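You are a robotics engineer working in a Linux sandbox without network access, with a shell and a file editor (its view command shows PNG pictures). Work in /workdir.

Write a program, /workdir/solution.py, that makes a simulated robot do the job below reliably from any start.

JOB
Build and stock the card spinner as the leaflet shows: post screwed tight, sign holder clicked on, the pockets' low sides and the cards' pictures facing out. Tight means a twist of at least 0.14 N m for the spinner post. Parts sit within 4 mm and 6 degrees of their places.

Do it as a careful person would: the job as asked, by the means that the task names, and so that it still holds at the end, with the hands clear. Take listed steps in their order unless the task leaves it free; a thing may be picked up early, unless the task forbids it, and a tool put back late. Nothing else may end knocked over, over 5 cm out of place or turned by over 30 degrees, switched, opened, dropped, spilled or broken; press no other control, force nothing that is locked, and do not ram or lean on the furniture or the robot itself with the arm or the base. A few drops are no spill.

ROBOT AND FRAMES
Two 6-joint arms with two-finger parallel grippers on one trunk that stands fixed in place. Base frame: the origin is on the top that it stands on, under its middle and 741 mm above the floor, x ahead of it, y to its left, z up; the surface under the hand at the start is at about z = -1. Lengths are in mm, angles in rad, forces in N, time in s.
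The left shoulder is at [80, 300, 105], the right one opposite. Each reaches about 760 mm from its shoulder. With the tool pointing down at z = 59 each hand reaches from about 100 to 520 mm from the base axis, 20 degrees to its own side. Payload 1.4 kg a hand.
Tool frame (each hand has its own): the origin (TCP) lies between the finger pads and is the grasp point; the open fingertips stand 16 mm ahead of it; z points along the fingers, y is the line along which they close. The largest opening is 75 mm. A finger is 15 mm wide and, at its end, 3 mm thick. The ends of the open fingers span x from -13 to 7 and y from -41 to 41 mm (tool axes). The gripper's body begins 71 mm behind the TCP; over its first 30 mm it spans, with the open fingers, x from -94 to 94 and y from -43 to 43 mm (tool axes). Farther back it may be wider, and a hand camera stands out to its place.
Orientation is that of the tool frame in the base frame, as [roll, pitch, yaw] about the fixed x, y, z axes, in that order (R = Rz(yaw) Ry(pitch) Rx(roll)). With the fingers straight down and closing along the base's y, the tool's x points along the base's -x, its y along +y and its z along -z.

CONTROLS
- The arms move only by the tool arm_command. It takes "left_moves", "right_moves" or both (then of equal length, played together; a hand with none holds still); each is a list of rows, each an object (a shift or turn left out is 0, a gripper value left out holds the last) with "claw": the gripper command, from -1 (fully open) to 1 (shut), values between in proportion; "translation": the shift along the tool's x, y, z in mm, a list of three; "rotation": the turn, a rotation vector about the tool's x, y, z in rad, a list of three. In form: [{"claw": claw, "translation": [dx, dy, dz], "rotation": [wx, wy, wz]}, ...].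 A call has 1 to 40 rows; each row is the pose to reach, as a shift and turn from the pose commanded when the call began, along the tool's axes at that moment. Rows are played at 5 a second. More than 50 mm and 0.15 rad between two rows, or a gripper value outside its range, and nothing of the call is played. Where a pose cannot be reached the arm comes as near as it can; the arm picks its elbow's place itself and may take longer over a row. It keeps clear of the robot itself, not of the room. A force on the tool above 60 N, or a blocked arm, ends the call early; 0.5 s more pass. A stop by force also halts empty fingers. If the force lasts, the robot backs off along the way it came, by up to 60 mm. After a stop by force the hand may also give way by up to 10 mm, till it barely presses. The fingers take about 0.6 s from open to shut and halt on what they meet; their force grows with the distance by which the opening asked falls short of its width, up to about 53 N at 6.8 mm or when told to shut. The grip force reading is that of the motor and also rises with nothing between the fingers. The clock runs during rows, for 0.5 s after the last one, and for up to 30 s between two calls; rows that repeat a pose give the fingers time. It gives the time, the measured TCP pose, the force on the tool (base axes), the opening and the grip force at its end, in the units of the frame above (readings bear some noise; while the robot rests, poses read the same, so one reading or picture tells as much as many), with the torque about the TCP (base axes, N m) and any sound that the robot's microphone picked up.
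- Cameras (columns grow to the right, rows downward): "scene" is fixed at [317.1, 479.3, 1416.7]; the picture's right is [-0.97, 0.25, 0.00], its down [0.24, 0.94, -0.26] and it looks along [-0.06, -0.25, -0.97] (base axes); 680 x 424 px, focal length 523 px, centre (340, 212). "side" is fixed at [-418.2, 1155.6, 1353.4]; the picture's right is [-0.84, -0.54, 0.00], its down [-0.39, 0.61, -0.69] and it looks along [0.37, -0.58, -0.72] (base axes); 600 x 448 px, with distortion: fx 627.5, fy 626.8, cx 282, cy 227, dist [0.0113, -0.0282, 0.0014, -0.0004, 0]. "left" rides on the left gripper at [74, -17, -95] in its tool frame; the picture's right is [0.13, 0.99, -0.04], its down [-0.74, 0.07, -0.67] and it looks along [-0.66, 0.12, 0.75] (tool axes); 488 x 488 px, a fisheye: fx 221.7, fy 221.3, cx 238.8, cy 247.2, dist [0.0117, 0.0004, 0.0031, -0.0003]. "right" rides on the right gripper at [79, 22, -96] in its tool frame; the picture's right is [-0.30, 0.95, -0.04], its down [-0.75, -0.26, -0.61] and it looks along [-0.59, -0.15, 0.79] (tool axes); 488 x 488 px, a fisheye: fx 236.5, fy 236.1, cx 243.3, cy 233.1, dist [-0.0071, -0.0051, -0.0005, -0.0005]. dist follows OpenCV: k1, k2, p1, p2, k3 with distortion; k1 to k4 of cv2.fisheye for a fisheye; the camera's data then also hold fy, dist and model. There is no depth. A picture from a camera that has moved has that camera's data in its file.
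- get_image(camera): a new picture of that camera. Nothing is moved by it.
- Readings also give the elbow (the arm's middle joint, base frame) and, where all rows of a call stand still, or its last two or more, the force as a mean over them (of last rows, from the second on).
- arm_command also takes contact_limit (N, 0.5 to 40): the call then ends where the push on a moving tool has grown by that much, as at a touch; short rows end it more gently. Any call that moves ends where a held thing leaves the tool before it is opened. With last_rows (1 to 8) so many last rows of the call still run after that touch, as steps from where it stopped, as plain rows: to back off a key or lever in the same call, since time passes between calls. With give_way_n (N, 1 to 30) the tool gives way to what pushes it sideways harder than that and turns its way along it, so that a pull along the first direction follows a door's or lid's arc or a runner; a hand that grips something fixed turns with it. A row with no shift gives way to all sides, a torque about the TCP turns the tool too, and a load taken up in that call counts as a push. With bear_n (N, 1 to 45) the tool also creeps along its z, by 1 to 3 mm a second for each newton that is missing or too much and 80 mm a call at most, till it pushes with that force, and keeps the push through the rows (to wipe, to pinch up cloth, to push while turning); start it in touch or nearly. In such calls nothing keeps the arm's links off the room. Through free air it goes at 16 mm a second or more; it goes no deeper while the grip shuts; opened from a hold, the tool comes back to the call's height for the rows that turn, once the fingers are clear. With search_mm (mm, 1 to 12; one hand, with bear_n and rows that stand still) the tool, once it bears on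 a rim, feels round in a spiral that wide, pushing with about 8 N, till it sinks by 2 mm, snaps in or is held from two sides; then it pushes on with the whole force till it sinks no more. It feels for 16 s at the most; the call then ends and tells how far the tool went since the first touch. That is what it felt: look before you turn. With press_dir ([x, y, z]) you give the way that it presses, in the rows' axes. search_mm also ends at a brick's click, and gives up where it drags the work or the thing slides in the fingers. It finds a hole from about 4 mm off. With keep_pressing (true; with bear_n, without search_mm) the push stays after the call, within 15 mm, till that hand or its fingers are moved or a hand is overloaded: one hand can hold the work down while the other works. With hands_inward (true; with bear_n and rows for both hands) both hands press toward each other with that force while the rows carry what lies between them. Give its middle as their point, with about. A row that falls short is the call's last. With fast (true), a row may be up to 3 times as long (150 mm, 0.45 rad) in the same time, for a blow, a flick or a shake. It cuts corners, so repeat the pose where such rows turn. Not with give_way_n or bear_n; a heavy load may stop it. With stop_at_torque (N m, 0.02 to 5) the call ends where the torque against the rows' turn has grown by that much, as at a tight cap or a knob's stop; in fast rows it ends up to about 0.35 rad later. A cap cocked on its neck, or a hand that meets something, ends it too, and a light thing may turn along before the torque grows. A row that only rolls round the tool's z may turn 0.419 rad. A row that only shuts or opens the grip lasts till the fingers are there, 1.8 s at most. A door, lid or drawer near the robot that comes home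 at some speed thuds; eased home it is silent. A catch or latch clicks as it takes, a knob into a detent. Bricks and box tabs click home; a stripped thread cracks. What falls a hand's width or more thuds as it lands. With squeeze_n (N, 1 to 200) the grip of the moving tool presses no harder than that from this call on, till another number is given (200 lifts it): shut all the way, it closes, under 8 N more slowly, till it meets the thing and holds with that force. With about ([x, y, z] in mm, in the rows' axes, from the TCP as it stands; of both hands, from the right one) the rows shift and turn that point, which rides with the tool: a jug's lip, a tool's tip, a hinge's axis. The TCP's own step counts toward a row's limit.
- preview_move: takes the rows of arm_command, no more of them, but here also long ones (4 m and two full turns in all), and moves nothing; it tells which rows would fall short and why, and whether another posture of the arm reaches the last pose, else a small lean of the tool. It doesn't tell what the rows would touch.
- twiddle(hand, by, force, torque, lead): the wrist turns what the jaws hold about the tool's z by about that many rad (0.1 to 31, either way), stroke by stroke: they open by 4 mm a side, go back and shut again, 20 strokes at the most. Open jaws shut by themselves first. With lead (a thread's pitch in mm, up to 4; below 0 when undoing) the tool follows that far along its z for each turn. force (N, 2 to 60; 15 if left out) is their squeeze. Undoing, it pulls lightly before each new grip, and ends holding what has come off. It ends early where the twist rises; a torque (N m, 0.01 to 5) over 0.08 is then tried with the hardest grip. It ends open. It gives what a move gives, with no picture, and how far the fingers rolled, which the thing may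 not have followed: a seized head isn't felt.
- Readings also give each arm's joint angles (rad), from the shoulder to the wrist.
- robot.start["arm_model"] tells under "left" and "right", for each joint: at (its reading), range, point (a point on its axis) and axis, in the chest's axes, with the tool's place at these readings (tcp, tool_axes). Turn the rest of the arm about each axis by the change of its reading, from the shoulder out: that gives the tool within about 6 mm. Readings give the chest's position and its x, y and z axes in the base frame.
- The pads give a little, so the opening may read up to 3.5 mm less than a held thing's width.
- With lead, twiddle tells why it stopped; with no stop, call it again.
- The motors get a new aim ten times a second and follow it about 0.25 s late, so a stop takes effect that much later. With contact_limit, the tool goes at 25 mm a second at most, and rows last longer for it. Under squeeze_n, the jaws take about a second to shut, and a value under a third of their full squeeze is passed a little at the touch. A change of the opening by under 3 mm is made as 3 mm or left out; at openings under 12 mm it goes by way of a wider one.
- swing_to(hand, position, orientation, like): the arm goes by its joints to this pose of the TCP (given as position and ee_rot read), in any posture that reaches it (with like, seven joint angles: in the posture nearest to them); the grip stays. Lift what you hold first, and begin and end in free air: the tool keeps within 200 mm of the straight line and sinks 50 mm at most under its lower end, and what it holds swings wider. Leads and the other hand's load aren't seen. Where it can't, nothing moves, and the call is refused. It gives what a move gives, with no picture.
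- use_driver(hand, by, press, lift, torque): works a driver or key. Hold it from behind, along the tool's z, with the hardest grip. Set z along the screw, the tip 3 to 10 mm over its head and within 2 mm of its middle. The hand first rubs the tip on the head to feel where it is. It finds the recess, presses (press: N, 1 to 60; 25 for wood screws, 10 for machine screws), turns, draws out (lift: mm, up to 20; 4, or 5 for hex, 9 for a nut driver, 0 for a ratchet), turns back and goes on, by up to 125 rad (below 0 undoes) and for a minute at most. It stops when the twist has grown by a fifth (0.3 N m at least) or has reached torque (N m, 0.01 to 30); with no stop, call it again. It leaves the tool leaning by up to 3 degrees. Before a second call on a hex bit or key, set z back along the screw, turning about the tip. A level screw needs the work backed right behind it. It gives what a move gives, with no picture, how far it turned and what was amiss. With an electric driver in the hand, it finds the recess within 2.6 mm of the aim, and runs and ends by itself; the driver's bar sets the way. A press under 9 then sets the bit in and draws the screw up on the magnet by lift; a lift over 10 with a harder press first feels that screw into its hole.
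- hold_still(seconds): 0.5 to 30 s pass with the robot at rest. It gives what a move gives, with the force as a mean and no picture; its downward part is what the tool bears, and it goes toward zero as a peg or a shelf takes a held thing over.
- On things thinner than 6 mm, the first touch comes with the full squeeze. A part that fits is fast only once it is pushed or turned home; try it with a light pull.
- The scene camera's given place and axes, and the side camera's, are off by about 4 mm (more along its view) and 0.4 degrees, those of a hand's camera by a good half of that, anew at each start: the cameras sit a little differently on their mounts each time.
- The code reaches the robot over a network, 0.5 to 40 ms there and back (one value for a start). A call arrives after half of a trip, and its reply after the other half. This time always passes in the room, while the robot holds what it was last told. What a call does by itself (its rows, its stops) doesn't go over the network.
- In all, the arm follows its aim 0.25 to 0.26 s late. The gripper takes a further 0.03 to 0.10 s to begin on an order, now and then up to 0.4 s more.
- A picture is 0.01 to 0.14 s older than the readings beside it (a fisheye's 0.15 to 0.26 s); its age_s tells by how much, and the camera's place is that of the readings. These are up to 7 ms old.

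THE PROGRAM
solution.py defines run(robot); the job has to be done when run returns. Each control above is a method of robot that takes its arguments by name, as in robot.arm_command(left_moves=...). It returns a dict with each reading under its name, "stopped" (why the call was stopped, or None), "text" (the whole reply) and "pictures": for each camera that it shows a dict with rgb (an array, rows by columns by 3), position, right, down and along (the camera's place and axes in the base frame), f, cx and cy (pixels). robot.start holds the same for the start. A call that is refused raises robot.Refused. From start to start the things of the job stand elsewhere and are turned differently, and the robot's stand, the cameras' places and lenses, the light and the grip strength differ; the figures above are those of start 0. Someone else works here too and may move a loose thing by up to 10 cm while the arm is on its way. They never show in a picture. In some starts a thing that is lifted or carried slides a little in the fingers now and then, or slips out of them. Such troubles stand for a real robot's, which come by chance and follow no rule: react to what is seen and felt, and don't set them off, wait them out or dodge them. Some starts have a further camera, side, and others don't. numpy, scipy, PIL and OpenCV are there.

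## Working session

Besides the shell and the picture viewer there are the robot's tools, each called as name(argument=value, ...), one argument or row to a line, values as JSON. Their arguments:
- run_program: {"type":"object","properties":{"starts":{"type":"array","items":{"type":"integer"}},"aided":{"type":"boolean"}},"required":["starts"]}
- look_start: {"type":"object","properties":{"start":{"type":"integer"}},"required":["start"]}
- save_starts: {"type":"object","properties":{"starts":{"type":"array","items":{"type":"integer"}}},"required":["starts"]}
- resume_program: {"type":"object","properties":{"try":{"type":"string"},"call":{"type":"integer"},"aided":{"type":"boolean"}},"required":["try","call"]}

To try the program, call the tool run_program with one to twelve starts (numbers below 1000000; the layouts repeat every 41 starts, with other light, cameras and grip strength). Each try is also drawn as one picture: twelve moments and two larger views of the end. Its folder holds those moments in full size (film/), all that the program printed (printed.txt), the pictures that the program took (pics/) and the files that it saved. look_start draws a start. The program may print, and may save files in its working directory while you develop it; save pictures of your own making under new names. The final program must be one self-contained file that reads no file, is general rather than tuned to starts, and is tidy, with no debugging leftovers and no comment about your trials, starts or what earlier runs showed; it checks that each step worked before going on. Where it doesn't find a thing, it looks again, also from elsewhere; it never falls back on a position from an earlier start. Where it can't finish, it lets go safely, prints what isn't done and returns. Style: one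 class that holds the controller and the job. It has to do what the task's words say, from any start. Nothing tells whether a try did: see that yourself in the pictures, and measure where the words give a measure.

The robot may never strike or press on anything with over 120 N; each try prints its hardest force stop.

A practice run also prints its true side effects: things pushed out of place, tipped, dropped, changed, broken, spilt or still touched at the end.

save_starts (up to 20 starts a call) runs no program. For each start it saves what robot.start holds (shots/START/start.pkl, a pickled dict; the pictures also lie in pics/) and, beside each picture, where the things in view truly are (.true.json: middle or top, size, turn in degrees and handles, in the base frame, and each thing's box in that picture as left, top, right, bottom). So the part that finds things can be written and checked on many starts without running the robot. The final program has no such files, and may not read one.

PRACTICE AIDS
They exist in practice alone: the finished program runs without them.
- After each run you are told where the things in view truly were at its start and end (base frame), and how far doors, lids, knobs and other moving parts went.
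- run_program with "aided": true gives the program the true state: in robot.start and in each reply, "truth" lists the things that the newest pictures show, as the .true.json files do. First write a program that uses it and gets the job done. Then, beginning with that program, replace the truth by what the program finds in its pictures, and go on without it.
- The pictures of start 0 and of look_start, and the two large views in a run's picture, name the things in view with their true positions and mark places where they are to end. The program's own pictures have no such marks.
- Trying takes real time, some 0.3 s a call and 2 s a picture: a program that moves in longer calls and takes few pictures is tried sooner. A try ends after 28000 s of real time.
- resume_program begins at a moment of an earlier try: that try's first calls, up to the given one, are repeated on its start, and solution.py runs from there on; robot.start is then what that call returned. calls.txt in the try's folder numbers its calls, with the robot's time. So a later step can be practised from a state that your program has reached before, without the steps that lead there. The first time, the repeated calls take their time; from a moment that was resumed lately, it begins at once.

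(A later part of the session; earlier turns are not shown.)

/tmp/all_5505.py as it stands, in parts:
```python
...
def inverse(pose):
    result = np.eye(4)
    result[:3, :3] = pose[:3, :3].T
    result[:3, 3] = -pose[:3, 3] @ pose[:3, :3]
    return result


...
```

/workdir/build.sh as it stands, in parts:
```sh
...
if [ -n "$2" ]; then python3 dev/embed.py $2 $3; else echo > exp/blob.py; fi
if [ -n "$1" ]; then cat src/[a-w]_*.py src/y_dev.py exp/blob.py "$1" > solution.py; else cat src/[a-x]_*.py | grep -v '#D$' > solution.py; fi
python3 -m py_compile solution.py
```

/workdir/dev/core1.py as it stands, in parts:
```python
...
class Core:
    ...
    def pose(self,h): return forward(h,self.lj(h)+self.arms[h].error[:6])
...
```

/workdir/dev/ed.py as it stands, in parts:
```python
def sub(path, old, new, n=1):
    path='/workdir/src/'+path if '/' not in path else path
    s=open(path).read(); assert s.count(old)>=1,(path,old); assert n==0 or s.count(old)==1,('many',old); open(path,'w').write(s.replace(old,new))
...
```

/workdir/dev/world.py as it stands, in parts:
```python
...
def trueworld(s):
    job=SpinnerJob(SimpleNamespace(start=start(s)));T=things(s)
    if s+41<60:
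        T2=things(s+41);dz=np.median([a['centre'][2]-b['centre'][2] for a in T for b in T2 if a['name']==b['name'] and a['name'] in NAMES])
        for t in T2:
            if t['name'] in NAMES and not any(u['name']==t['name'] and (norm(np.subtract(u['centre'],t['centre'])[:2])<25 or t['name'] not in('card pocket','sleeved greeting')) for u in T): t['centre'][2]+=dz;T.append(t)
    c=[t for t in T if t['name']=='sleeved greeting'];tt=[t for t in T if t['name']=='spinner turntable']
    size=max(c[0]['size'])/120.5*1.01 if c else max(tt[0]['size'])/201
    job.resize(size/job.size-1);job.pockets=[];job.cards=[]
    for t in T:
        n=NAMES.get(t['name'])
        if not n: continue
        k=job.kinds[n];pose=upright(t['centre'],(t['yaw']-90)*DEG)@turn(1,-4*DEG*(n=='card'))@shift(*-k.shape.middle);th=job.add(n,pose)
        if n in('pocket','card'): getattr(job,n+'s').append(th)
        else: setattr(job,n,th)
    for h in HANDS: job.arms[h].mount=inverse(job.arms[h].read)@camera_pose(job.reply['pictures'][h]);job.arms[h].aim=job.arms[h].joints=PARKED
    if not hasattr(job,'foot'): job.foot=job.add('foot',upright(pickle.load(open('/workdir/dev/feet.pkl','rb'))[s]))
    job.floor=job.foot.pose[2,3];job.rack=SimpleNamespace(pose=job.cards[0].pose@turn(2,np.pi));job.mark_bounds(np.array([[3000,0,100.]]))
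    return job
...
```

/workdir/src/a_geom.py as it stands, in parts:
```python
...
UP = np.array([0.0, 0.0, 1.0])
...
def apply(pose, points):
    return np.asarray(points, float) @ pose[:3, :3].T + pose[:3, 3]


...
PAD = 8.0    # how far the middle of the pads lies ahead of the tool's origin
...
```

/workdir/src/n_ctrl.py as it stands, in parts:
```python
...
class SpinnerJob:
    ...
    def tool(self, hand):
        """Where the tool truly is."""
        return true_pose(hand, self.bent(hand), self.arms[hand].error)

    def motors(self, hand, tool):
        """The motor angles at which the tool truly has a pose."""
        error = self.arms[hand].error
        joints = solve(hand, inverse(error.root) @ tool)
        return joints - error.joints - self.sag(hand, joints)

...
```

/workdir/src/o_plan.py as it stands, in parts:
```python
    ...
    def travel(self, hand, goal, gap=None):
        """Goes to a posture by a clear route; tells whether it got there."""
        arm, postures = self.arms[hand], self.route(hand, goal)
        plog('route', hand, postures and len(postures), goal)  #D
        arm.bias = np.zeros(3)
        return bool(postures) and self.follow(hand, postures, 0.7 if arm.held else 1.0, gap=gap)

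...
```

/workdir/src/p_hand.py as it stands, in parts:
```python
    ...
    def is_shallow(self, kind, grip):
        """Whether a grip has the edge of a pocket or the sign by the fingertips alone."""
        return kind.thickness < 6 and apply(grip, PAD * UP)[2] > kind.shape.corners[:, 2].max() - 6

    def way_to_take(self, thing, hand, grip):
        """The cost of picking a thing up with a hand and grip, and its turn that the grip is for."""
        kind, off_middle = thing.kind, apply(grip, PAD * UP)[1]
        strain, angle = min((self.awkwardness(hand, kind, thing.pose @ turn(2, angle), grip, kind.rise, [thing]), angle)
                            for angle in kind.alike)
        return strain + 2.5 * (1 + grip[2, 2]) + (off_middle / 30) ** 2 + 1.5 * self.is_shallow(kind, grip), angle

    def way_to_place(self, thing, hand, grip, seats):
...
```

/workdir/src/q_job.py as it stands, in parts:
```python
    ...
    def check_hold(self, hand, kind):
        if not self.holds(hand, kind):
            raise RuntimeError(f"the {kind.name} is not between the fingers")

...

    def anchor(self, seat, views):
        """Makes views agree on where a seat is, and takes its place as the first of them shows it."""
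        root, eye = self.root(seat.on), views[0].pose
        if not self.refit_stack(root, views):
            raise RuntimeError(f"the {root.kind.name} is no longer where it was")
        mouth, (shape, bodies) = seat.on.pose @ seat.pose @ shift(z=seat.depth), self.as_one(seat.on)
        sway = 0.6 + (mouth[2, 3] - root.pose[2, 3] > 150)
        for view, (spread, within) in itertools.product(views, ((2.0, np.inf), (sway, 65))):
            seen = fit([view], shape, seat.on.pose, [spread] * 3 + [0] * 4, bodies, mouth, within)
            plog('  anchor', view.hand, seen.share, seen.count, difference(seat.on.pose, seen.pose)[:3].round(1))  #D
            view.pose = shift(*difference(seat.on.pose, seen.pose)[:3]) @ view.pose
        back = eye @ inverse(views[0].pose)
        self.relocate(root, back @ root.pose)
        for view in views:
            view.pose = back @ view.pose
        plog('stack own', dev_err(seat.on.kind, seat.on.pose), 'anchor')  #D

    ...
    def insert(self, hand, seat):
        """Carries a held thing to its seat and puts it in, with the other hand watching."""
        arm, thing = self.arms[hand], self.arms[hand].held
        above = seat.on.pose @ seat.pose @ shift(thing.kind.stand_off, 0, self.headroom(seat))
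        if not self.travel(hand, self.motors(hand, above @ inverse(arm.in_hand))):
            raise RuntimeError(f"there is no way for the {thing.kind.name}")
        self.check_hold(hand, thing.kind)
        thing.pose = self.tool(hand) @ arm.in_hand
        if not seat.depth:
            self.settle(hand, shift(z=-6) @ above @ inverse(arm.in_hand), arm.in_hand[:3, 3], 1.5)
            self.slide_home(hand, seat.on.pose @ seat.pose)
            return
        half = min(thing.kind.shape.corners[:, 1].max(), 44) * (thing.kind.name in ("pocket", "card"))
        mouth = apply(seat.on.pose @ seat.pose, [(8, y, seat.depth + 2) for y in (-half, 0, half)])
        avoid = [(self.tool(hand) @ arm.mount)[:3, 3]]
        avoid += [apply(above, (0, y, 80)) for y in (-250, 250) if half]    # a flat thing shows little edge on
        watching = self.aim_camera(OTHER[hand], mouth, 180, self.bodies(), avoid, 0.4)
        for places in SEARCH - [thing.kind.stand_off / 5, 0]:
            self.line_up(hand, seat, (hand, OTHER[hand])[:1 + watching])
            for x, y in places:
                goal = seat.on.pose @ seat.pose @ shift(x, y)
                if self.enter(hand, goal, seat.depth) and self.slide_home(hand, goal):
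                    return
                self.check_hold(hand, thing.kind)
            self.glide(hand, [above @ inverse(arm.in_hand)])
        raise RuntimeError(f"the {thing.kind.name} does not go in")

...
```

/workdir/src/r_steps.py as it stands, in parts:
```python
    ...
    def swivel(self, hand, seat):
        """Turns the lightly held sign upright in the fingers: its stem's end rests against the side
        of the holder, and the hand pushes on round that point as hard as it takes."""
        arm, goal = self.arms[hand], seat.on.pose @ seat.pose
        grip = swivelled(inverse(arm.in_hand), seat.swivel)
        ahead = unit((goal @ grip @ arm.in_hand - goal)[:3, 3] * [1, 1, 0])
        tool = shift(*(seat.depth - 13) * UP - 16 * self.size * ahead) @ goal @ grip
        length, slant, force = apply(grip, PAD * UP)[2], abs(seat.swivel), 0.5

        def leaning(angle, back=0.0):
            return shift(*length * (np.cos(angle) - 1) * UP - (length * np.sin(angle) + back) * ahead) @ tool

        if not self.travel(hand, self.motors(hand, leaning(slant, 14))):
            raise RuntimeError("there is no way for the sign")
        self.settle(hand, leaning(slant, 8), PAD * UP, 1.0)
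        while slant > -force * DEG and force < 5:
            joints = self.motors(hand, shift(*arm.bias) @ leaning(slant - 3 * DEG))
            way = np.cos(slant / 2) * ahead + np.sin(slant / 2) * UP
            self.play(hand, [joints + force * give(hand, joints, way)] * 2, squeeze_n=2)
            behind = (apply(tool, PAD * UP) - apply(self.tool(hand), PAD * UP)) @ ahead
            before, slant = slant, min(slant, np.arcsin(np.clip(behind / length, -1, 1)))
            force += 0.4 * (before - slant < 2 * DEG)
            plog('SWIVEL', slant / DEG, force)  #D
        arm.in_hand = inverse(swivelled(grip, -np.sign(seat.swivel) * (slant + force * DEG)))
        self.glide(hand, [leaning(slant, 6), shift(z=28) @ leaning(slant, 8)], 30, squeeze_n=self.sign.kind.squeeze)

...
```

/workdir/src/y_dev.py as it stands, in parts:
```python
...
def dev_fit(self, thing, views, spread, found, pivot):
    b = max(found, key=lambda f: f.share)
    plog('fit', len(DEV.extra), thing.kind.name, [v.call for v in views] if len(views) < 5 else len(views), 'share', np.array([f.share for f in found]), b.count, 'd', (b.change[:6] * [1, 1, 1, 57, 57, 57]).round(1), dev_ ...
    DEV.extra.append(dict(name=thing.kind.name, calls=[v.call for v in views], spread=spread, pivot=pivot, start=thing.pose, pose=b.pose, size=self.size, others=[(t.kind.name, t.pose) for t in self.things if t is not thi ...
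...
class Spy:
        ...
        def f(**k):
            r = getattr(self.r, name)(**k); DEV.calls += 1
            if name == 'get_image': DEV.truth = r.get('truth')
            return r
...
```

```bash
cd /workdir && python3 - <<'EOF'
import sys
sys.path.insert(0,'/workdir/dev')
from ed import *
sub('q_job.py', '''        if not self.travel(hand, self.motors(hand, above @ inverse(arm.in_hand))):
            raise RuntimeError(f"there is no way for the {thing.kind.name}")
        self.check_hold(hand, thing.kind)
        thing.pose = self.tool(hand) @ arm.in_hand
''', '''        self.carry(hand, above @ inverse(arm.in_hand))
''')
sub('q_job.py', '''    def anchor(self, seat, views):''', '''    def carry(self, hand, tool):
        """Takes a held thing to where the tool has a pose."""
        arm = self.arms[hand]
        arrived = self.travel(hand, self.motors(hand, tool))
        arm.held.pose = self.tool(hand) @ arm.in_hand
        self.check_hold(hand, arm.held.kind)
        if not arrived:
            raise RuntimeError(f"there is no way for the {arm.held.kind.name}")

    def anchor(self, seat, views):''')
sub('r_steps.py', '''        if not self.travel(hand, self.motors(hand, leaning(slant, 14))):
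            raise RuntimeError("there is no way for the sign")
''', '''        self.carry(hand, leaning(slant, 14))
''')
sub('p_hand.py', '''        kind, off_middle = thing.kind, apply(grip, PAD * UP)[1]
''', '''        kind, (_, off_middle, height) = thing.kind, apply(grip, PAD * UP)
''')
sub('p_hand.py', '''        return strain + 2.5 * (1 + grip[2, 2]) + (off_middle / 30) ** 2 + 1.5 * self.is_shallow(kind, grip), angle
''', '''        unsure = 1.5 * self.is_shallow(kind, grip) + max(0, height / self.size - 85) / 40
        return strain + 2.5 * (1 + grip[2, 2]) + (off_middle / 30) ** 2 + unsure, angle
''')
sub('y_dev.py', "np.array([f.share for f in found]), b.count", "np.array([f.share for f in found] if len(found) < 6 else [found[0].share, b.share]), b.count")
EOF
./build.sh exp/e10.py
```

```text
(no output)
```

run_program(
  starts=[360,363,365,366,332,336,339,350,361,362],
  aided=true,
)

```text
start 360: the program ran to its end; ended at 1950 s after 1053 calls; force stops 0; side effects: none; picture: runs/053_start360/film.png
truly, at the start (base frame, mm): thrust bearing middle [178.0, 424.0, 11.0], turned -80.0 degrees; spinner turntable middle [237.0, 580.0, 26.0], turned -30.0 degrees; oval sign middle [363.0, 465.0, 39.0], turned 168.0 degrees; card pocket middle [203.0, 77.0, 41.0], turned 93.0 degrees; sleeved greeting middle [205.0, -38.0, 75.0], turned -87.0 degrees; card pocket middle [250.0, 79.0, 41.0], turned 93.0 degrees; sleeved greeting middle [252.0, -36.0, 75.0], turned -87.0 degrees; card pocket middle [298.0, 81.0, 41.0], turned 93.0 degrees; sleeved greeting middle [299.0, -34.0, 75.0], turned -87.0 degrees; card pocket middle [345.0, 83.0, 41.0], turned 93.0 degrees; sleeved greeting middle [346.0, -32.0, 75.0], turned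 -87.0 degrees; card pocket middle [392.0, 85.0, 41.0], turned 93.0 degrees; sleeved greeting middle [393.0, -30.0, 75.0], turned -87.0 degrees; spinner post middle [292.0, 423.0, 66.0], turned -27.0 degrees; sign holder middle [234.0, 433.0, 21.0], turned 167.0 degrees; turntable board middle [243.0, 543.0, 9.0], turned -81.0 degrees
truly, at the end (base frame, mm): thrust bearing middle [306.0, 299.0, 23.0], turned -57.0 degrees; spinner turntable middle [305.0, 299.0, 47.0], turned 32.0 degrees; oval sign middle [305.0, 299.0, 226.0], turned -180.0 degrees; card pocket middle [310.0, 378.0, 70.0], turned 176.0 degrees; sleeved greeting middle [311.0, 381.0, 108.0], turned 176.0 degrees; card pocket middle [254.0, 238.0, 70.0], turned -39.0 degrees; sleeved greeting middle [229.0, 329.0, 108.0], turned -112.0 degrees; card pocket middle [232.0, 328.0, 70.0], turned -112.0 degrees; sleeved greeting middle [383.0, 319.0, 108.0], turned 104.0 degrees; card pocket middle [348.0, 232.0, 70.0], turned 33.0 degrees; sleeved greeting middle [348.0, 231.0, 108.0], turned 33.0 degrees; card pocket middle [382.0, 319.0, 70.0], turned 104.0 degrees; sleeved greeting middle [255.0, 239.0, 108.0], turned -39.0 degrees; spinner post middle [305.0, 299.0, 131.0], turned -84.0 degrees; sign holder middle [305.0, 299.0, 196.0], turned -149.0 degrees; tea towel middle [301.0, -331.0, 18.0], its own corners [[319.0, -457.0, -2.0], [352.0, -313.0, -1.0], [263.0, -243.0, -2.0], [215.0, -411.0, -2.0]], 22% lying open
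The spinner is built and stocked.

start 363: the program ran to its end; ended at 395 s after 226 calls; force stops 0; side effects: none; picture: runs/053_start363/film.png
truly, at the start (base frame, mm): thrust bearing middle [219.0, 42.0, 12.0], turned 157.0 degrees; spinner turntable middle [297.0, 250.0, 25.0], turned -126.0 degrees; oval sign middle [369.0, 104.0, 37.0], turned -69.0 degrees; card pocket middle [308.0, -298.0, 40.0], turned 103.0 degrees; sleeved greeting middle [329.0, -403.0, 71.0], turned -77.0 degrees; card pocket middle [351.0, -288.0, 40.0], turned 103.0 degrees; sleeved greeting middle [372.0, -393.0, 71.0], turned -77.0 degrees; card pocket middle [394.0, -278.0, 40.0], turned 103.0 degrees; sleeved greeting middle [415.0, -383.0, 71.0], turned -77.0 degrees; card pocket middle [437.0, -267.0, 40.0], turned 103.0 degrees; sleeved greeting middle [461.0, -372.0, 71.0], turned -77.0 degrees; card pocket middle [480.0, -257.0, 40.0], turned 103.0 degrees; sleeved greeting middle [501.0, -363.0, 71.0], turned -77.0 degrees; spinner post middle [319.0, 78.0, 63.0], turned -40.0 degrees; sign holder middle [269.0, 60.0, 21.0], turned -4.0 degrees; turntable board middle [258.0, 162.0, 10.0], turned -70.0 degrees
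truly, at the end (base frame, mm): thrust bearing middle [412.0, -49.0, 23.0], turned 132.0 degrees; spinner turntable middle [302.0, -8.0, 28.0], turned -151.0 degrees; oval sign middle [304.0, -171.0, 40.0], turned -103.0 degrees; card pocket middle [308.0, -298.0, 40.0], turned 103.0 degrees; sleeved greeting middle [329.0, -403.0, 71.0], turned -77.0 degrees; card pocket middle [351.0, -288.0, 40.0], turned 103.0 degrees; sleeved greeting middle [372.0, -393.0, 71.0], turned -77.0 degrees; card pocket middle [391.0, -278.0, 40.0], turned 103.0 degrees; sleeved greeting middle [415.0, -383.0, 71.0], turned -77.0 degrees; card pocket middle [437.0, -267.0, 40.0], turned 103.0 degrees; sleeved greeting middle [458.0, -373.0, 71.0], turned -77.0 degrees; card pocket middle [480.0, -257.0, 40.0], turned 103.0 degrees; sleeved greeting middle [501.0, -363.0, 71.0], turned -77.0 degrees; spinner post middle [246.0, -173.0, 64.0], turned -83.0 degrees; sign holder middle [193.0, -168.0, 22.0], turned -33.0 degrees; yellow t-shirt middle [189.0, 482.0, 27.0], its own corners (two of the hem, then the upper outer ends) [[198.0, 534.0, 0.0], [208.0, 469.0, -1.0], [229.0, 404.0, -1.0], [138.0, 537.0, -1.0]], the middle of its top edge [188.0, 425.0, 20.0], 20% lying open
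Looking again: the foot is no longer where it was.
Stopping: the foot is lost or has fallen over.
Not done: the turntable on the bearing, the post screwed tight, the pockets in their slots, the cards in the pockets, the holder clicked on, the sign in its holder.

start 365: the program ran to its end; ended at 1917 s after 1050 calls; force stops 0; side effects: none; picture: runs/053_start365/film.png
truly, at the start (base frame, mm): thrust bearing middle [238.0, 42.0, 7.0], turned 89.0 degrees; spinner turntable middle [279.0, 183.0, 20.0], turned -73.0 degrees; oval sign middle [399.0, 72.0, 32.0], turned 68.0 degrees; card pocket middle [271.0, -307.0, 34.0], turned 94.0 degrees; sleeved greeting middle [282.0, -408.0, 63.0], turned -86.0 degrees; card pocket middle [312.0, -304.0, 34.0], turned 94.0 degrees; sleeved greeting middle [323.0, -404.0, 63.0], turned -86.0 degrees; card pocket middle [354.0, -301.0, 34.0], turned 94.0 degrees; sleeved greeting middle [364.0, -401.0, 63.0], turned -86.0 degrees; card pocket middle [395.0, -298.0, 34.0], turned 94.0 degrees; sleeved greeting middle [406.0, -398.0, 63.0], turned -86.0 degrees; card pocket middle [436.0, -294.0, 34.0], turned 94.0 degrees; sleeved greeting middle [447.0, -395.0, 63.0], turned -86.0 degrees; spinner post middle [347.0, 48.0, 55.0], turned 106.0 degrees; sign holder middle [287.0, 54.0, 16.0], turned -27.0 degrees; turntable board middle [287.0, 151.0, 6.0], turned -76.0 degrees
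truly, at the end (base frame, mm): thrust bearing middle [328.0, -85.0, 18.0], turned 60.0 degrees; spinner turntable middle [327.0, -86.0, 39.0], turned 119.0 degrees; oval sign middle [328.0, -86.0, 197.0], turned 120.0 degrees; card pocket middle [314.0, -17.0, 59.0], turned -169.0 degrees; sleeved greeting middle [380.0, -135.0, 93.0], turned -133.0 degrees; card pocket middle [378.0, -134.0, 59.0], turned 47.0 degrees; sleeved greeting middle [256.0, -77.0, 93.0], turned -97.0 degrees; card pocket middle [388.0, -52.0, 59.0], turned 119.0 degrees; sleeved greeting middle [312.0, -18.0, 93.0], turned -168.0 degrees; card pocket middle [257.0, -78.0, 59.0], turned -97.0 degrees; sleeved greeting middle [388.0, -52.0, 93.0], turned 119.0 degrees; card pocket middle [297.0, -150.0, 59.0], turned -25.0 degrees; sleeved greeting middle [295.0, -151.0, 93.0], turned -25.0 degrees; spinner post middle [328.0, -86.0, 112.0], turned -12.0 degrees; sign holder middle [328.0, -86.0, 170.0], turned -42.0 degrees; yellow t-shirt middle [197.0, 479.0, 24.0], its own corners (two of the hem, then the upper outer ends) [[208.0, 530.0, -4.0], [214.0, 464.0, -4.0], [231.0, 398.0, -4.0], [148.0, 536.0, -4.0]], the middle of its top edge [191.0, 422.0, 17.0], 20% lying open
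The spinner is built and stocked.

start 366: the program ran to its end; ended at 2007 s after 1115 calls; force stops 0; side effects: none; picture: runs/053_start366/film.png
truly, at the start (base frame, mm): thrust bearing middle [200.0, 342.0, 6.0], turned 86.0 degrees; spinner turntable middle [240.0, 464.0, 19.0], turned 97.0 degrees; oval sign middle [339.0, 372.0, 30.0], turned 94.0 degrees; card pocket middle [223.0, -32.0, 32.0], turned 94.0 degrees; sleeved greeting middle [233.0, -135.0, 63.0], turned -86.0 degrees; card pocket middle [266.0, -29.0, 32.0], turned 94.0 degrees; sleeved greeting middle [276.0, -132.0, 63.0], turned -86.0 degrees; card pocket middle [309.0, -26.0, 32.0], turned 95.0 degrees; sleeved greeting middle [319.0, -130.0, 63.0], turned -86.0 degrees; card pocket middle [351.0, -23.0, 32.0], turned 94.0 degrees; sleeved greeting middle [361.0, -127.0, 63.0], turned -86.0 degrees; card pocket middle [394.0, -21.0, 32.0], turned 94.0 degrees; sleeved greeting middle [404.0, -124.0, 63.0], turned -86.0 degrees; spinner post middle [297.0, 343.0, 55.0], turned -2.0 degrees; sign holder middle [248.0, 312.0, 14.0], turned -4.0 degrees; card spinner leaflet middle [501.0, 318.0, 125.0], turned -82.0 degrees
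truly, at the end (base frame, mm): thrust bearing middle [309.0, 198.0, 16.0], turned -96.0 degrees; spinner turntable middle [309.0, 198.0, 38.0], turned -11.0 degrees; oval sign middle [309.0, 198.0, 200.0], turned 150.0 degrees; card pocket middle [362.0, 247.0, 59.0], turned 133.0 degrees; sleeved greeting middle [361.0, 248.0, 93.0], turned 133.0 degrees; card pocket middle [372.0, 163.0, 59.0], turned 61.0 degrees; sleeved greeting middle [277.0, 264.0, 93.0], turned -155.0 degrees; card pocket middle [279.0, 263.0, 59.0], turned -155.0 degrees; sleeved greeting middle [374.0, 164.0, 93.0], turned 61.0 degrees; card pocket middle [296.0, 127.0, 59.0], turned -10.0 degrees; sleeved greeting middle [237.0, 190.0, 93.0], turned -83.0 degrees; card pocket middle [238.0, 189.0, 59.0], turned -83.0 degrees; sleeved greeting middle [294.0, 126.0, 93.0], turned -10.0 degrees; spinner post middle [309.0, 198.0, 114.0], turned 75.0 degrees; sign holder middle [309.0, 198.0, 173.0], turned 25.0 degrees; turntable board middle [249.0, 430.0, 4.0], turned -76.0 degrees
Looking again: the holder is not home yet.
The spinner is built and stocked.

start 332: the program ran to its end; ended at 2158 s after 1181 calls; force stops 0; side effects: none; picture: runs/053_start332/film.png
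truly, at the start (base frame, mm): thrust bearing middle [276.0, 191.0, 12.0], turned 67.0 degrees; spinner turntable middle [367.0, 303.0, 25.0], turned -16.0 degrees; oval sign middle [440.0, 176.0, 36.0], turned 16.0 degrees; card pocket middle [237.0, -174.0, 38.0], turned 87.0 degrees; sleeved greeting middle [234.0, -273.0, 67.0], turned -93.0 degrees; card pocket middle [277.0, -176.0, 38.0], turned 87.0 degrees; sleeved greeting middle [275.0, -275.0, 67.0], turned -93.0 degrees; card pocket middle [318.0, -179.0, 38.0], turned 87.0 degrees; sleeved greeting middle [315.0, -278.0, 67.0], turned -93.0 degrees; card pocket middle [359.0, -181.0, 38.0], turned 87.0 degrees; sleeved greeting middle [356.0, -280.0, 67.0], turned -93.0 degrees; card pocket middle [399.0, -183.0, 38.0], turned 87.0 degrees; sleeved greeting middle [396.0, -282.0, 67.0], turned -93.0 degrees; spinner post middle [375.0, 193.0, 59.0], turned -59.0 degrees; sign holder middle [324.0, 183.0, 21.0], turned 145.0 degrees; turntable board middle [362.0, 271.0, 10.0], turned -99.0 degrees
truly, at the end (base frame, mm): thrust bearing middle [396.0, -9.0, 22.0], turned -9.0 degrees; spinner turntable middle [396.0, -10.0, 43.0], turned -94.0 degrees; oval sign middle [396.0, -10.0, 197.0], turned -45.0 degrees; card pocket middle [327.0, -6.0, 63.0], turned -94.0 degrees; sleeved greeting middle [379.0, 58.0, 96.0], turned -167.0 degrees; card pocket middle [454.0, 26.0, 63.0], turned 122.0 degrees; sleeved greeting middle [449.0, -56.0, 96.0], turned 50.0 degrees; card pocket middle [379.0, 56.0, 63.0], turned -166.0 degrees; sleeved greeting middle [368.0, -76.0, 96.0], turned -22.0 degrees; card pocket middle [370.0, -74.0, 63.0], turned -22.0 degrees; sleeved greeting middle [454.0,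 28.0, 96.0], turned 122.0 degrees; card pocket middle [448.0, -55.0, 63.0], turned 50.0 degrees; sleeved greeting middle [327.0, -7.0, 96.0], turned -95.0 degrees; spinner post middle [396.0, -10.0, 115.0], turned -163.0 degrees; sign holder middle [396.0, -10.0, 171.0], turned 130.0 degrees; tea towel middle [256.0, -576.0, 21.0], its own corners [[251.0, -704.0, 1.0], [310.0, -568.0, 2.0], [235.0, -483.0, 1.0], [158.0, -639.0, 1.0]], 22% lying open
The spinner is built and stocked.

start 336: the program ran to its end; ended at 1914 s after 1093 calls; force stops 0; side effects: none; picture: runs/053_start336/film.png
truly, at the start (base frame, mm): thrust bearing middle [200.0, 410.0, 11.0], turned -67.0 degrees; spinner turntable middle [264.0, 540.0, 24.0], turned -69.0 degrees; oval sign middle [352.0, 454.0, 35.0], turned 87.0 degrees; card pocket middle [201.0, 48.0, 37.0], turned 93.0 degrees; sleeved greeting middle [202.0, -51.0, 66.0], turned -87.0 degrees; card pocket middle [242.0, 50.0, 37.0], turned 93.0 degrees; sleeved greeting middle [243.0, -49.0, 66.0], turned -87.0 degrees; card pocket middle [283.0, 52.0, 37.0], turned 93.0 degrees; sleeved greeting middle [284.0, -48.0, 66.0], turned -87.0 degrees; card pocket middle [323.0, 54.0, 37.0], turned -87.0 degrees; sleeved greeting middle [325.0, -46.0, 66.0], turned -87.0 degrees; card pocket middle [364.0, 56.0, 37.0], turned 93.0 degrees; sleeved greeting middle [366.0, -44.0, 66.0], turned -87.0 degrees; spinner post middle [320.0, 405.0, 58.0], turned 114.0 degrees; sign holder middle [249.0, 413.0, 20.0], turned 36.0 degrees; turntable board middle [266.0, 508.0, 10.0], turned -86.0 degrees
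truly, at the end (base frame, mm): thrust bearing middle [319.0, 216.0, 22.0], turned 8.0 degrees; spinner turntable middle [319.0, 217.0, 43.0], turned -74.0 degrees; oval sign middle [319.0, 216.0, 198.0], turned -16.0 degrees; card pocket middle [384.0, 193.0, 62.0], turned 70.0 degrees; sleeved greeting middle [280.0, 276.0, 95.0], turned -146.0 degrees; card pocket middle [362.0, 270.0, 62.0], turned 142.0 degrees; sleeved greeting middle [362.0, 270.0, 95.0], turned 142.0 degrees; card pocket middle [316.0, 148.0, 62.0], turned -2.0 degrees; sleeved greeting middle [386.0, 192.0, 95.0], turned 70.0 degrees; card pocket middle [281.0, 274.0, 62.0], turned -146.0 degrees; sleeved greeting middle [317.0, 146.0, 95.0], turned -2.0 degrees; card pocket middle [253.0, 198.0, 62.0], turned -74.0 degrees; sleeved greeting middle [252.0, 198.0, 95.0], turned -74.0 degrees; spinner post middle [319.0, 216.0, 115.0], turned -50.0 degrees; sign holder middle [319.0, 216.0, 171.0], turned -24.0 degrees; tea towel middle [270.0, -343.0, 20.0], its own corners [[279.0, -471.0, 0.0], [322.0, -329.0, 1.0], [238.0, -253.0, 0.0], [179.0, -417.0, 0.0]], 22% lying open
The spinner is built and stocked.

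start 339: the program ran to its end; ended at 2026 s after 1109 calls; force stops 0; side effects: none; picture: runs/053_start339/film.png
truly, at the start (base frame, mm): thrust bearing middle [195.0, 355.0, 13.0], turned 149.0 degrees; spinner turntable middle [293.0, 479.0, 26.0], turned -32.0 degrees; oval sign middle [360.0, 339.0, 38.0], turned 82.0 degrees; card pocket middle [253.0, -48.0, 41.0], turned 97.0 degrees; sleeved greeting middle [263.0, -156.0, 72.0], turned -83.0 degrees; card pocket middle [297.0, -42.0, 41.0], turned -82.0 degrees; sleeved greeting middle [307.0, -150.0, 72.0], turned -83.0 degrees; card pocket middle [342.0, -37.0, 41.0], turned 97.0 degrees; sleeved greeting middle [352.0, -145.0, 72.0], turned -83.0 degrees; card pocket middle [386.0, -31.0, 41.0], turned -84.0 degrees; sleeved greeting middle [396.0, -140.0, 72.0], turned -83.0 degrees; card pocket middle [430.0, -26.0, 41.0], turned 97.0 degrees; sleeved greeting middle [440.0, -134.0, 72.0], turned -83.0 degrees; spinner post middle [317.0, 346.0, 64.0], turned 85.0 degrees; sign holder middle [248.0, 347.0, 22.0], turned -94.0 degrees; spinner foot middle [387.0, 182.0, 40.0], turned -52.0 degrees
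truly, at the end (base frame, mm): thrust bearing middle [387.0, 182.0, 24.0], turned 89.0 degrees; spinner turntable middle [387.0, 183.0, 47.0], turned -10.0 degrees; oval sign middle [387.0, 182.0, 216.0], turned -15.0 degrees; card pocket middle [440.0, 235.0, 68.0], turned 134.0 degrees; sleeved greeting middle [440.0, 236.0, 104.0], turned 134.0 degrees; card pocket middle [312.0, 172.0, 68.0], turned -82.0 degrees; sleeved greeting middle [353.0, 250.0, 104.0], turned -152.0 degrees; card pocket middle [453.0, 148.0, 68.0], turned 62.0 degrees; sleeved greeting middle [456.0, 146.0, 104.0], turned 62.0 degrees; card pocket middle [353.0, 250.0, 68.0], turned -153.0 degrees; sleeved greeting middle [373.0, 106.0, 104.0], turned -10.0 degrees; card pocket middle [374.0, 108.0, 68.0], turned -10.0 degrees; sleeved greeting middle [312.0, 173.0, 104.0], turned -81.0 degrees; spinner post middle [386.0, 182.0, 125.0], turned -160.0 degrees; sign holder middle [386.0, 182.0, 187.0], turned -154.0 degrees; turntable board middle [287.0, 444.0, 11.0], turned -98.0 degrees
The spinner is built and stocked.

start 350: the program ran to its end; ended at 2092 s after 1172 calls; force stops 0; side effects: none; picture: runs/053_start350/film.png
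truly, at the start (base frame, mm): thrust bearing middle [255.0, 143.0, 12.0], turned -146.0 degrees; spinner turntable middle [353.0, 261.0, 26.0], turned 173.0 degrees; oval sign middle [411.0, 136.0, 38.0], turned 85.0 degrees; card pocket middle [210.0, -232.0, 40.0], turned 78.0 degrees; sleeved greeting middle [186.0, -335.0, 71.0], turned -102.0 degrees; card pocket middle [253.0, -241.0, 40.0], turned 78.0 degrees; sleeved greeting middle [228.0, -344.0, 71.0], turned -102.0 degrees; card pocket middle [295.0, -250.0, 40.0], turned -100.0 degrees; sleeved greeting middle [271.0, -353.0, 71.0], turned -102.0 degrees; card pocket middle [338.0, -258.0, 40.0], turned 78.0 degrees; sleeved greeting middle [314.0, -361.0, 71.0], turned -102.0 degrees; card pocket middle [381.0, -267.0, 40.0], turned 78.0 degrees; sleeved greeting middle [356.0, -370.0, 71.0], turned -102.0 degrees; spinner post middle [342.0, 114.0, 62.0], turned 47.0 degrees; sign holder middle [306.0, 134.0, 21.0], turned 89.0 degrees; turntable board middle [347.0, 227.0, 11.0], turned -100.0 degrees
truly, at the end (base frame, mm): thrust bearing middle [370.0, -60.0, 23.0], turned -74.0 degrees; spinner turntable middle [370.0, -61.0, 46.0], turned 82.0 degrees; oval sign middle [370.0, -61.0, 211.0], turned 135.0 degrees; card pocket middle [305.0, -96.0, 67.0], turned -62.0 degrees; sleeved greeting middle [382.0, -134.0, 102.0], turned 10.0 degrees; card pocket middle [383.0, -133.0, 67.0], turned 10.0 degrees; sleeved greeting middle [401.0, 6.0, 102.0], turned 155.0 degrees; card pocket middle [317.0, -10.0, 67.0], turned -133.0 degrees; sleeved greeting middle [303.0, -95.0, 102.0], turned -62.0 degrees; card pocket middle [402.0, 5.0, 67.0], turned 155.0 degrees; sleeved greeting middle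 [315.0, -9.0, 102.0], turned -133.0 degrees; card pocket middle [443.0, -70.0, 67.0], turned 83.0 degrees; sleeved greeting middle [442.0, -71.0, 102.0], turned 83.0 degrees; spinner post middle [370.0, -61.0, 123.0], turned -44.0 degrees; sign holder middle [370.0, -61.0, 183.0], turned 60.0 degrees; tea towel middle [195.0, -617.0, 20.0], its own corners [[183.0, -744.0, 0.0], [249.0, -612.0, 1.0], [179.0, -523.0, 0.0], [93.0, -675.0, 0.0]], 22% lying open
Looking again: the holder is not home yet.
The spinner is built and stocked.

start 361: the program ran to its end; ended at 2175 s after 1207 calls; force stops 0; side effects: none; picture: runs/053_start361/film.png
truly, at the start (base frame, mm): thrust bearing middle [185.0, 365.0, 7.0], turned -60.0 degrees; spinner turntable middle [228.0, 518.0, 20.0], turned -93.0 degrees; oval sign middle [333.0, 415.0, 31.0], turned 101.0 degrees; card pocket middle [214.0, 13.0, 33.0], turned 101.0 degrees; sleeved greeting middle [231.0, -86.0, 63.0], turned -79.0 degrees; card pocket middle [255.0, 21.0, 33.0], turned 101.0 degrees; sleeved greeting middle [271.0, -78.0, 63.0], turned -79.0 degrees; card pocket middle [295.0, 30.0, 33.0], turned 101.0 degrees; sleeved greeting middle [312.0, -70.0, 63.0], turned -79.0 degrees; card pocket middle [336.0, 38.0, 33.0], turned 101.0 degrees; sleeved greeting middle [353.0, -62.0, 63.0], turned -79.0 degrees; card pocket middle [376.0, 46.0, 33.0], turned 101.0 degrees; sleeved greeting middle [393.0, -53.0, 63.0], turned -79.0 degrees; spinner post middle [270.0, 395.0, 55.0], turned -83.0 degrees; sign holder middle [379.0, 386.0, 7.0], turned -169.0 degrees; spinner foot middle [355.0, 232.0, 33.0], turned -121.0 degrees
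truly, at the end (base frame, mm): thrust bearing middle [356.0, 231.0, 18.0], turned 86.0 degrees; spinner turntable middle [356.0, 231.0, 39.0], turned -70.0 degrees; oval sign middle [356.0, 231.0, 195.0], turned 165.0 degrees; card pocket middle [312.0, 286.0, 59.0], turned -142.0 degrees; sleeved greeting middle [395.0, 290.0, 92.0], turned 147.0 degrees; card pocket middle [290.0, 207.0, 59.0], turned -69.0 degrees; sleeved greeting middle [311.0, 287.0, 92.0], turned -142.0 degrees; card pocket middle [395.0, 289.0, 59.0], turned 146.0 degrees; sleeved greeting middle [424.0, 213.0, 92.0], turned 74.0 degrees; card pocket middle [359.0, 162.0, 59.0], turned 3.0 degrees; sleeved greeting middle [360.0, 162.0, 92.0], turned 4.0 degrees; card pocket middle [423.0, 212.0, 59.0], turned 74.0 degrees; sleeved greeting middle [290.0, 207.0, 92.0], turned -69.0 degrees; spinner post middle [356.0, 231.0, 112.0], turned -12.0 degrees; sign holder middle [356.0, 231.0, 169.0], turned 176.0 degrees; turntable board middle [230.0, 485.0, 5.0], turned -83.0 degrees
Looking again: the sign is no longer where it was.
The spinner is built and stocked.

start 362: the program ran to its end; ended at 2150 s after 1188 calls; force stops 0; side effects: none; picture: runs/053_start362/film.png
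truly, at the start (base frame, mm): thrust bearing middle [440.0, 268.0, 3.0], turned -89.0 degrees; spinner turntable middle [377.0, 390.0, 20.0], turned -103.0 degrees; oval sign middle [401.0, 176.0, 32.0], turned 97.0 degrees; card pocket middle [224.0, -185.0, 34.0], turned 89.0 degrees; sleeved greeting middle [219.0, -288.0, 64.0], turned -91.0 degrees; card pocket middle [267.0, -186.0, 34.0], turned 89.0 degrees; sleeved greeting middle [262.0, -289.0, 64.0], turned -91.0 degrees; card pocket middle [309.0, -187.0, 34.0], turned 89.0 degrees; sleeved greeting middle [303.0, -293.0, 64.0], turned -91.0 degrees; card pocket middle [352.0, -187.0, 34.0], turned 89.0 degrees; sleeved greeting middle [347.0, -291.0, 64.0], turned -91.0 degrees; card pocket middle [394.0, -188.0, 34.0], turned 87.0 degrees; sleeved greeting middle [394.0, -292.0, 64.0], turned -91.0 degrees; spinner post middle [370.0, 176.0, 56.0], turned 12.0 degrees; sign holder middle [334.0, 230.0, 16.0], turned -162.0 degrees; turntable board middle [322.0, 275.0, 5.0], turned -88.0 degrees
truly, at the end (base frame, mm): thrust bearing middle [388.0, 20.0, 18.0], turned -179.0 degrees; spinner turntable middle [388.0, 20.0, 39.0], turned -113.0 degrees; oval sign middle [388.0, 20.0, 201.0], turned 136.0 degrees; card pocket middle [322.0, 49.0, 60.0], turned -113.0 degrees; sleeved greeting middle [321.0, 47.0, 94.0], turned -113.0 degrees; card pocket middle [425.0, -42.0, 60.0], turned 31.0 degrees; sleeved greeting middle [340.0, -37.0, 94.0], turned -41.0 degrees; card pocket middle [341.0, -34.0, 60.0], turned -41.0 degrees; sleeved greeting middle [395.0, 91.0, 94.0], turned 177.0 degrees; card pocket middle [458.0, 36.0, 60.0], turned 103.0 degrees; sleeved greeting middle [426.0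, -44.0, 94.0], turned 31.0 degrees; card pocket middle [394.0, 91.0, 60.0], turned 176.0 degrees; sleeved greeting middle [461.0, 36.0, 94.0], turned 103.0 degrees; spinner post middle [388.0, 20.0, 114.0], turned -97.0 degrees; sign holder middle [388.0, 20.0, 173.0], turned 168.0 degrees; tea towel middle [271.0, -571.0, 15.0], its own corners [[273.0, -699.0, -5.0], [324.0, -560.0, -4.0], [245.0, -479.0, -5.0], [176.0, -639.0, -5.0]], 22% lying open
Looking again: the holder is not home yet.
The spinner is built and stocked.
```

```bash
cd /workdir && ls runs | tail -15 && wc -l src/*.py && grep "^picture" runs/053_start365/trace.txt | cut -c1-200
```

```text
052_start352
052_start353
052_start354
052_start357
052_start359
053_start332
053_start336
053_start339
053_start350
053_start360
053_start361
053_start362
053_start363
053_start365
053_start366
   291 src/a_geom.py
   194 src/b_shape.py
   204 src/c_fit.py
   115 src/d_parts.py
   206 src/n_ctrl.py
   355 src/o_plan.py
   208 src/p_hand.py
   264 src/q_job.py
   208 src/r_steps.py
    10 src/x_run.py
    63 src/y_dev.py
  2118 total
picture0 0.84
picture+ right 0.36 -0.33
picture+ right -0.86 0.2
picture+ left 0.33 -0.25
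picture+ left -0.43 -0.08
picture 0.37
picture0 -2.13
picture -2.13
picture0 -2.01
picture -2.01
picture0 -2.28
picture -2.28
picture0 -2.02
picture -2.02
```

```bash
cd /workdir && dev/tt 053_start363 "MOVE|REFIT|MISHAP|DONE|TRACE|FOUND|STATE|world|stack" 220 | head -70
```

```text
 world turntable 292.4 251.3 4.2 0 err -4.6 1.3 -3.9 yaw 0 tilt 0.0/1
 world foot 406.7 -47.9 -3.6 0 err -4.3 0.1 -2.1 tilt 0.0/0
 world rack 389.4 -277.5 -5.7 13 
 world post 314.4 77.9 4.1 0 err -4.6 -0.1 -3.8 tilt 0.0/0
 world holder 264.5 60.6 4.1 0 err -4.5 0.6 -3.3 tilt 0.0/0
 world bearing 214.4 42.3 4.1 0 err -4.6 0.3 -3.1 tilt 0.0/0
 world sign 365. 104.8 4.1 20 err -4. -0.2 -3.8 yaw -1 tilt 0.0/0
 world pocket 303.8 -297.3 11.4 13 err -4.2 0.7 -4. yaw 0 tilt 0.0/0
 world pocket 347.3 -287. 10.9 13 err -3.7 1. -4.5 yaw 0 tilt 0.0/0
 world pocket 389.8 -277.2 11.6 13 err -4.2 0.8 -3.8 yaw 0 tilt 0.0/0
 world pocket 432.6 -267. 11.9 13 err -4.4 -0. -3.5 yaw 0 tilt 0.0/0
 world pocket 474.8 -257. 10.3 13 err -5.2 -0. -5.1 yaw 0 tilt 0.0/0
 world card 329. -402.5 10.4 -167 err -4. -0.4 -3.8 yaw 0 tilt 4.1/4
 world card 372.3 -392. 10.8 -167 err -4. -0.1 -3.4 yaw 0 tilt 4.4/4
 world card 415.2 -381.6 10.9 -167 err -3.7 0.5 -3.2 yaw 0 tilt 4.0/4
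 world card 457.6 -371.7 10.9 -167 err -4.6 0. -3.1 yaw 0 tilt 1.2/1
 world card 496.7 -362.4 10.9 -167 err -5.9 0.2 -3.1 yaw 0 tilt 1.7/4
STATE survey 118
MOVE bearing right 0.5 to foot pitch 32 0. 0. 11. swivel 0 call 118 t 213.8
REFIT bearing 0.6 133 0.93
stack 131 133 0.66 319 moved -0.4 -0.7 -0.2 -0. err -4.7 -0.6 -2.3 tilt 0.0/0
stack own err -4.3 -0. -2.7 tilt 0.0/0 anchor
stack 137 139 0.7 313 moved -0.6 -1.2 -0.1 -0. err -4.9 -1.2 -2.8 tilt 0.0/0
stack own err -4.3 0.1 -2.9 tilt 0.0/0 anchor
stack 170 172 0.66 385 moved -0.7 -1.2 -0.1 -0. err -5. -1.1 -3. tilt 0.0/0
stack own err -4.1 0.4 -2.6 tilt 0.0/0 anchor
DONE bearing 0.58 224 0.48 0.1 -0.1 -0.1 -0.2 0.3 0. err -4.1 1.4 -3.3 tilt 0.0/0 set
STATE bearing1 174
MOVE turntable left 0.97 to foot pitch 40 0. 0. 26. swivel 0 call 174 t 299.5
REFIT turntable 0.39 413 0.61
stack 188 190 0.16 340 moved -0.1 0.5 0. 0. 
stack 188 190 0.17 340 moved -0.1 0.6 0. 0. 
stack 188 190 0.16 340 moved -0.2 0.6 0. 0. 
MISHAP the foot is no longer where it was call 190
STATE mishap190 190
TRACE foot 0.15
FOUND foot 0.16 1001 2.3 6.8 -5.2 -0. -0. 0. err -1.9 7.2 -7.8 tilt 0.0/0
TRACE foot 0.22
FOUND foot 0.22 1485 0.7 0.7 -0.7 0. -0. -0. err -3.4 1.1 -3.3 tilt 0.0/0
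STATE fail 221
```

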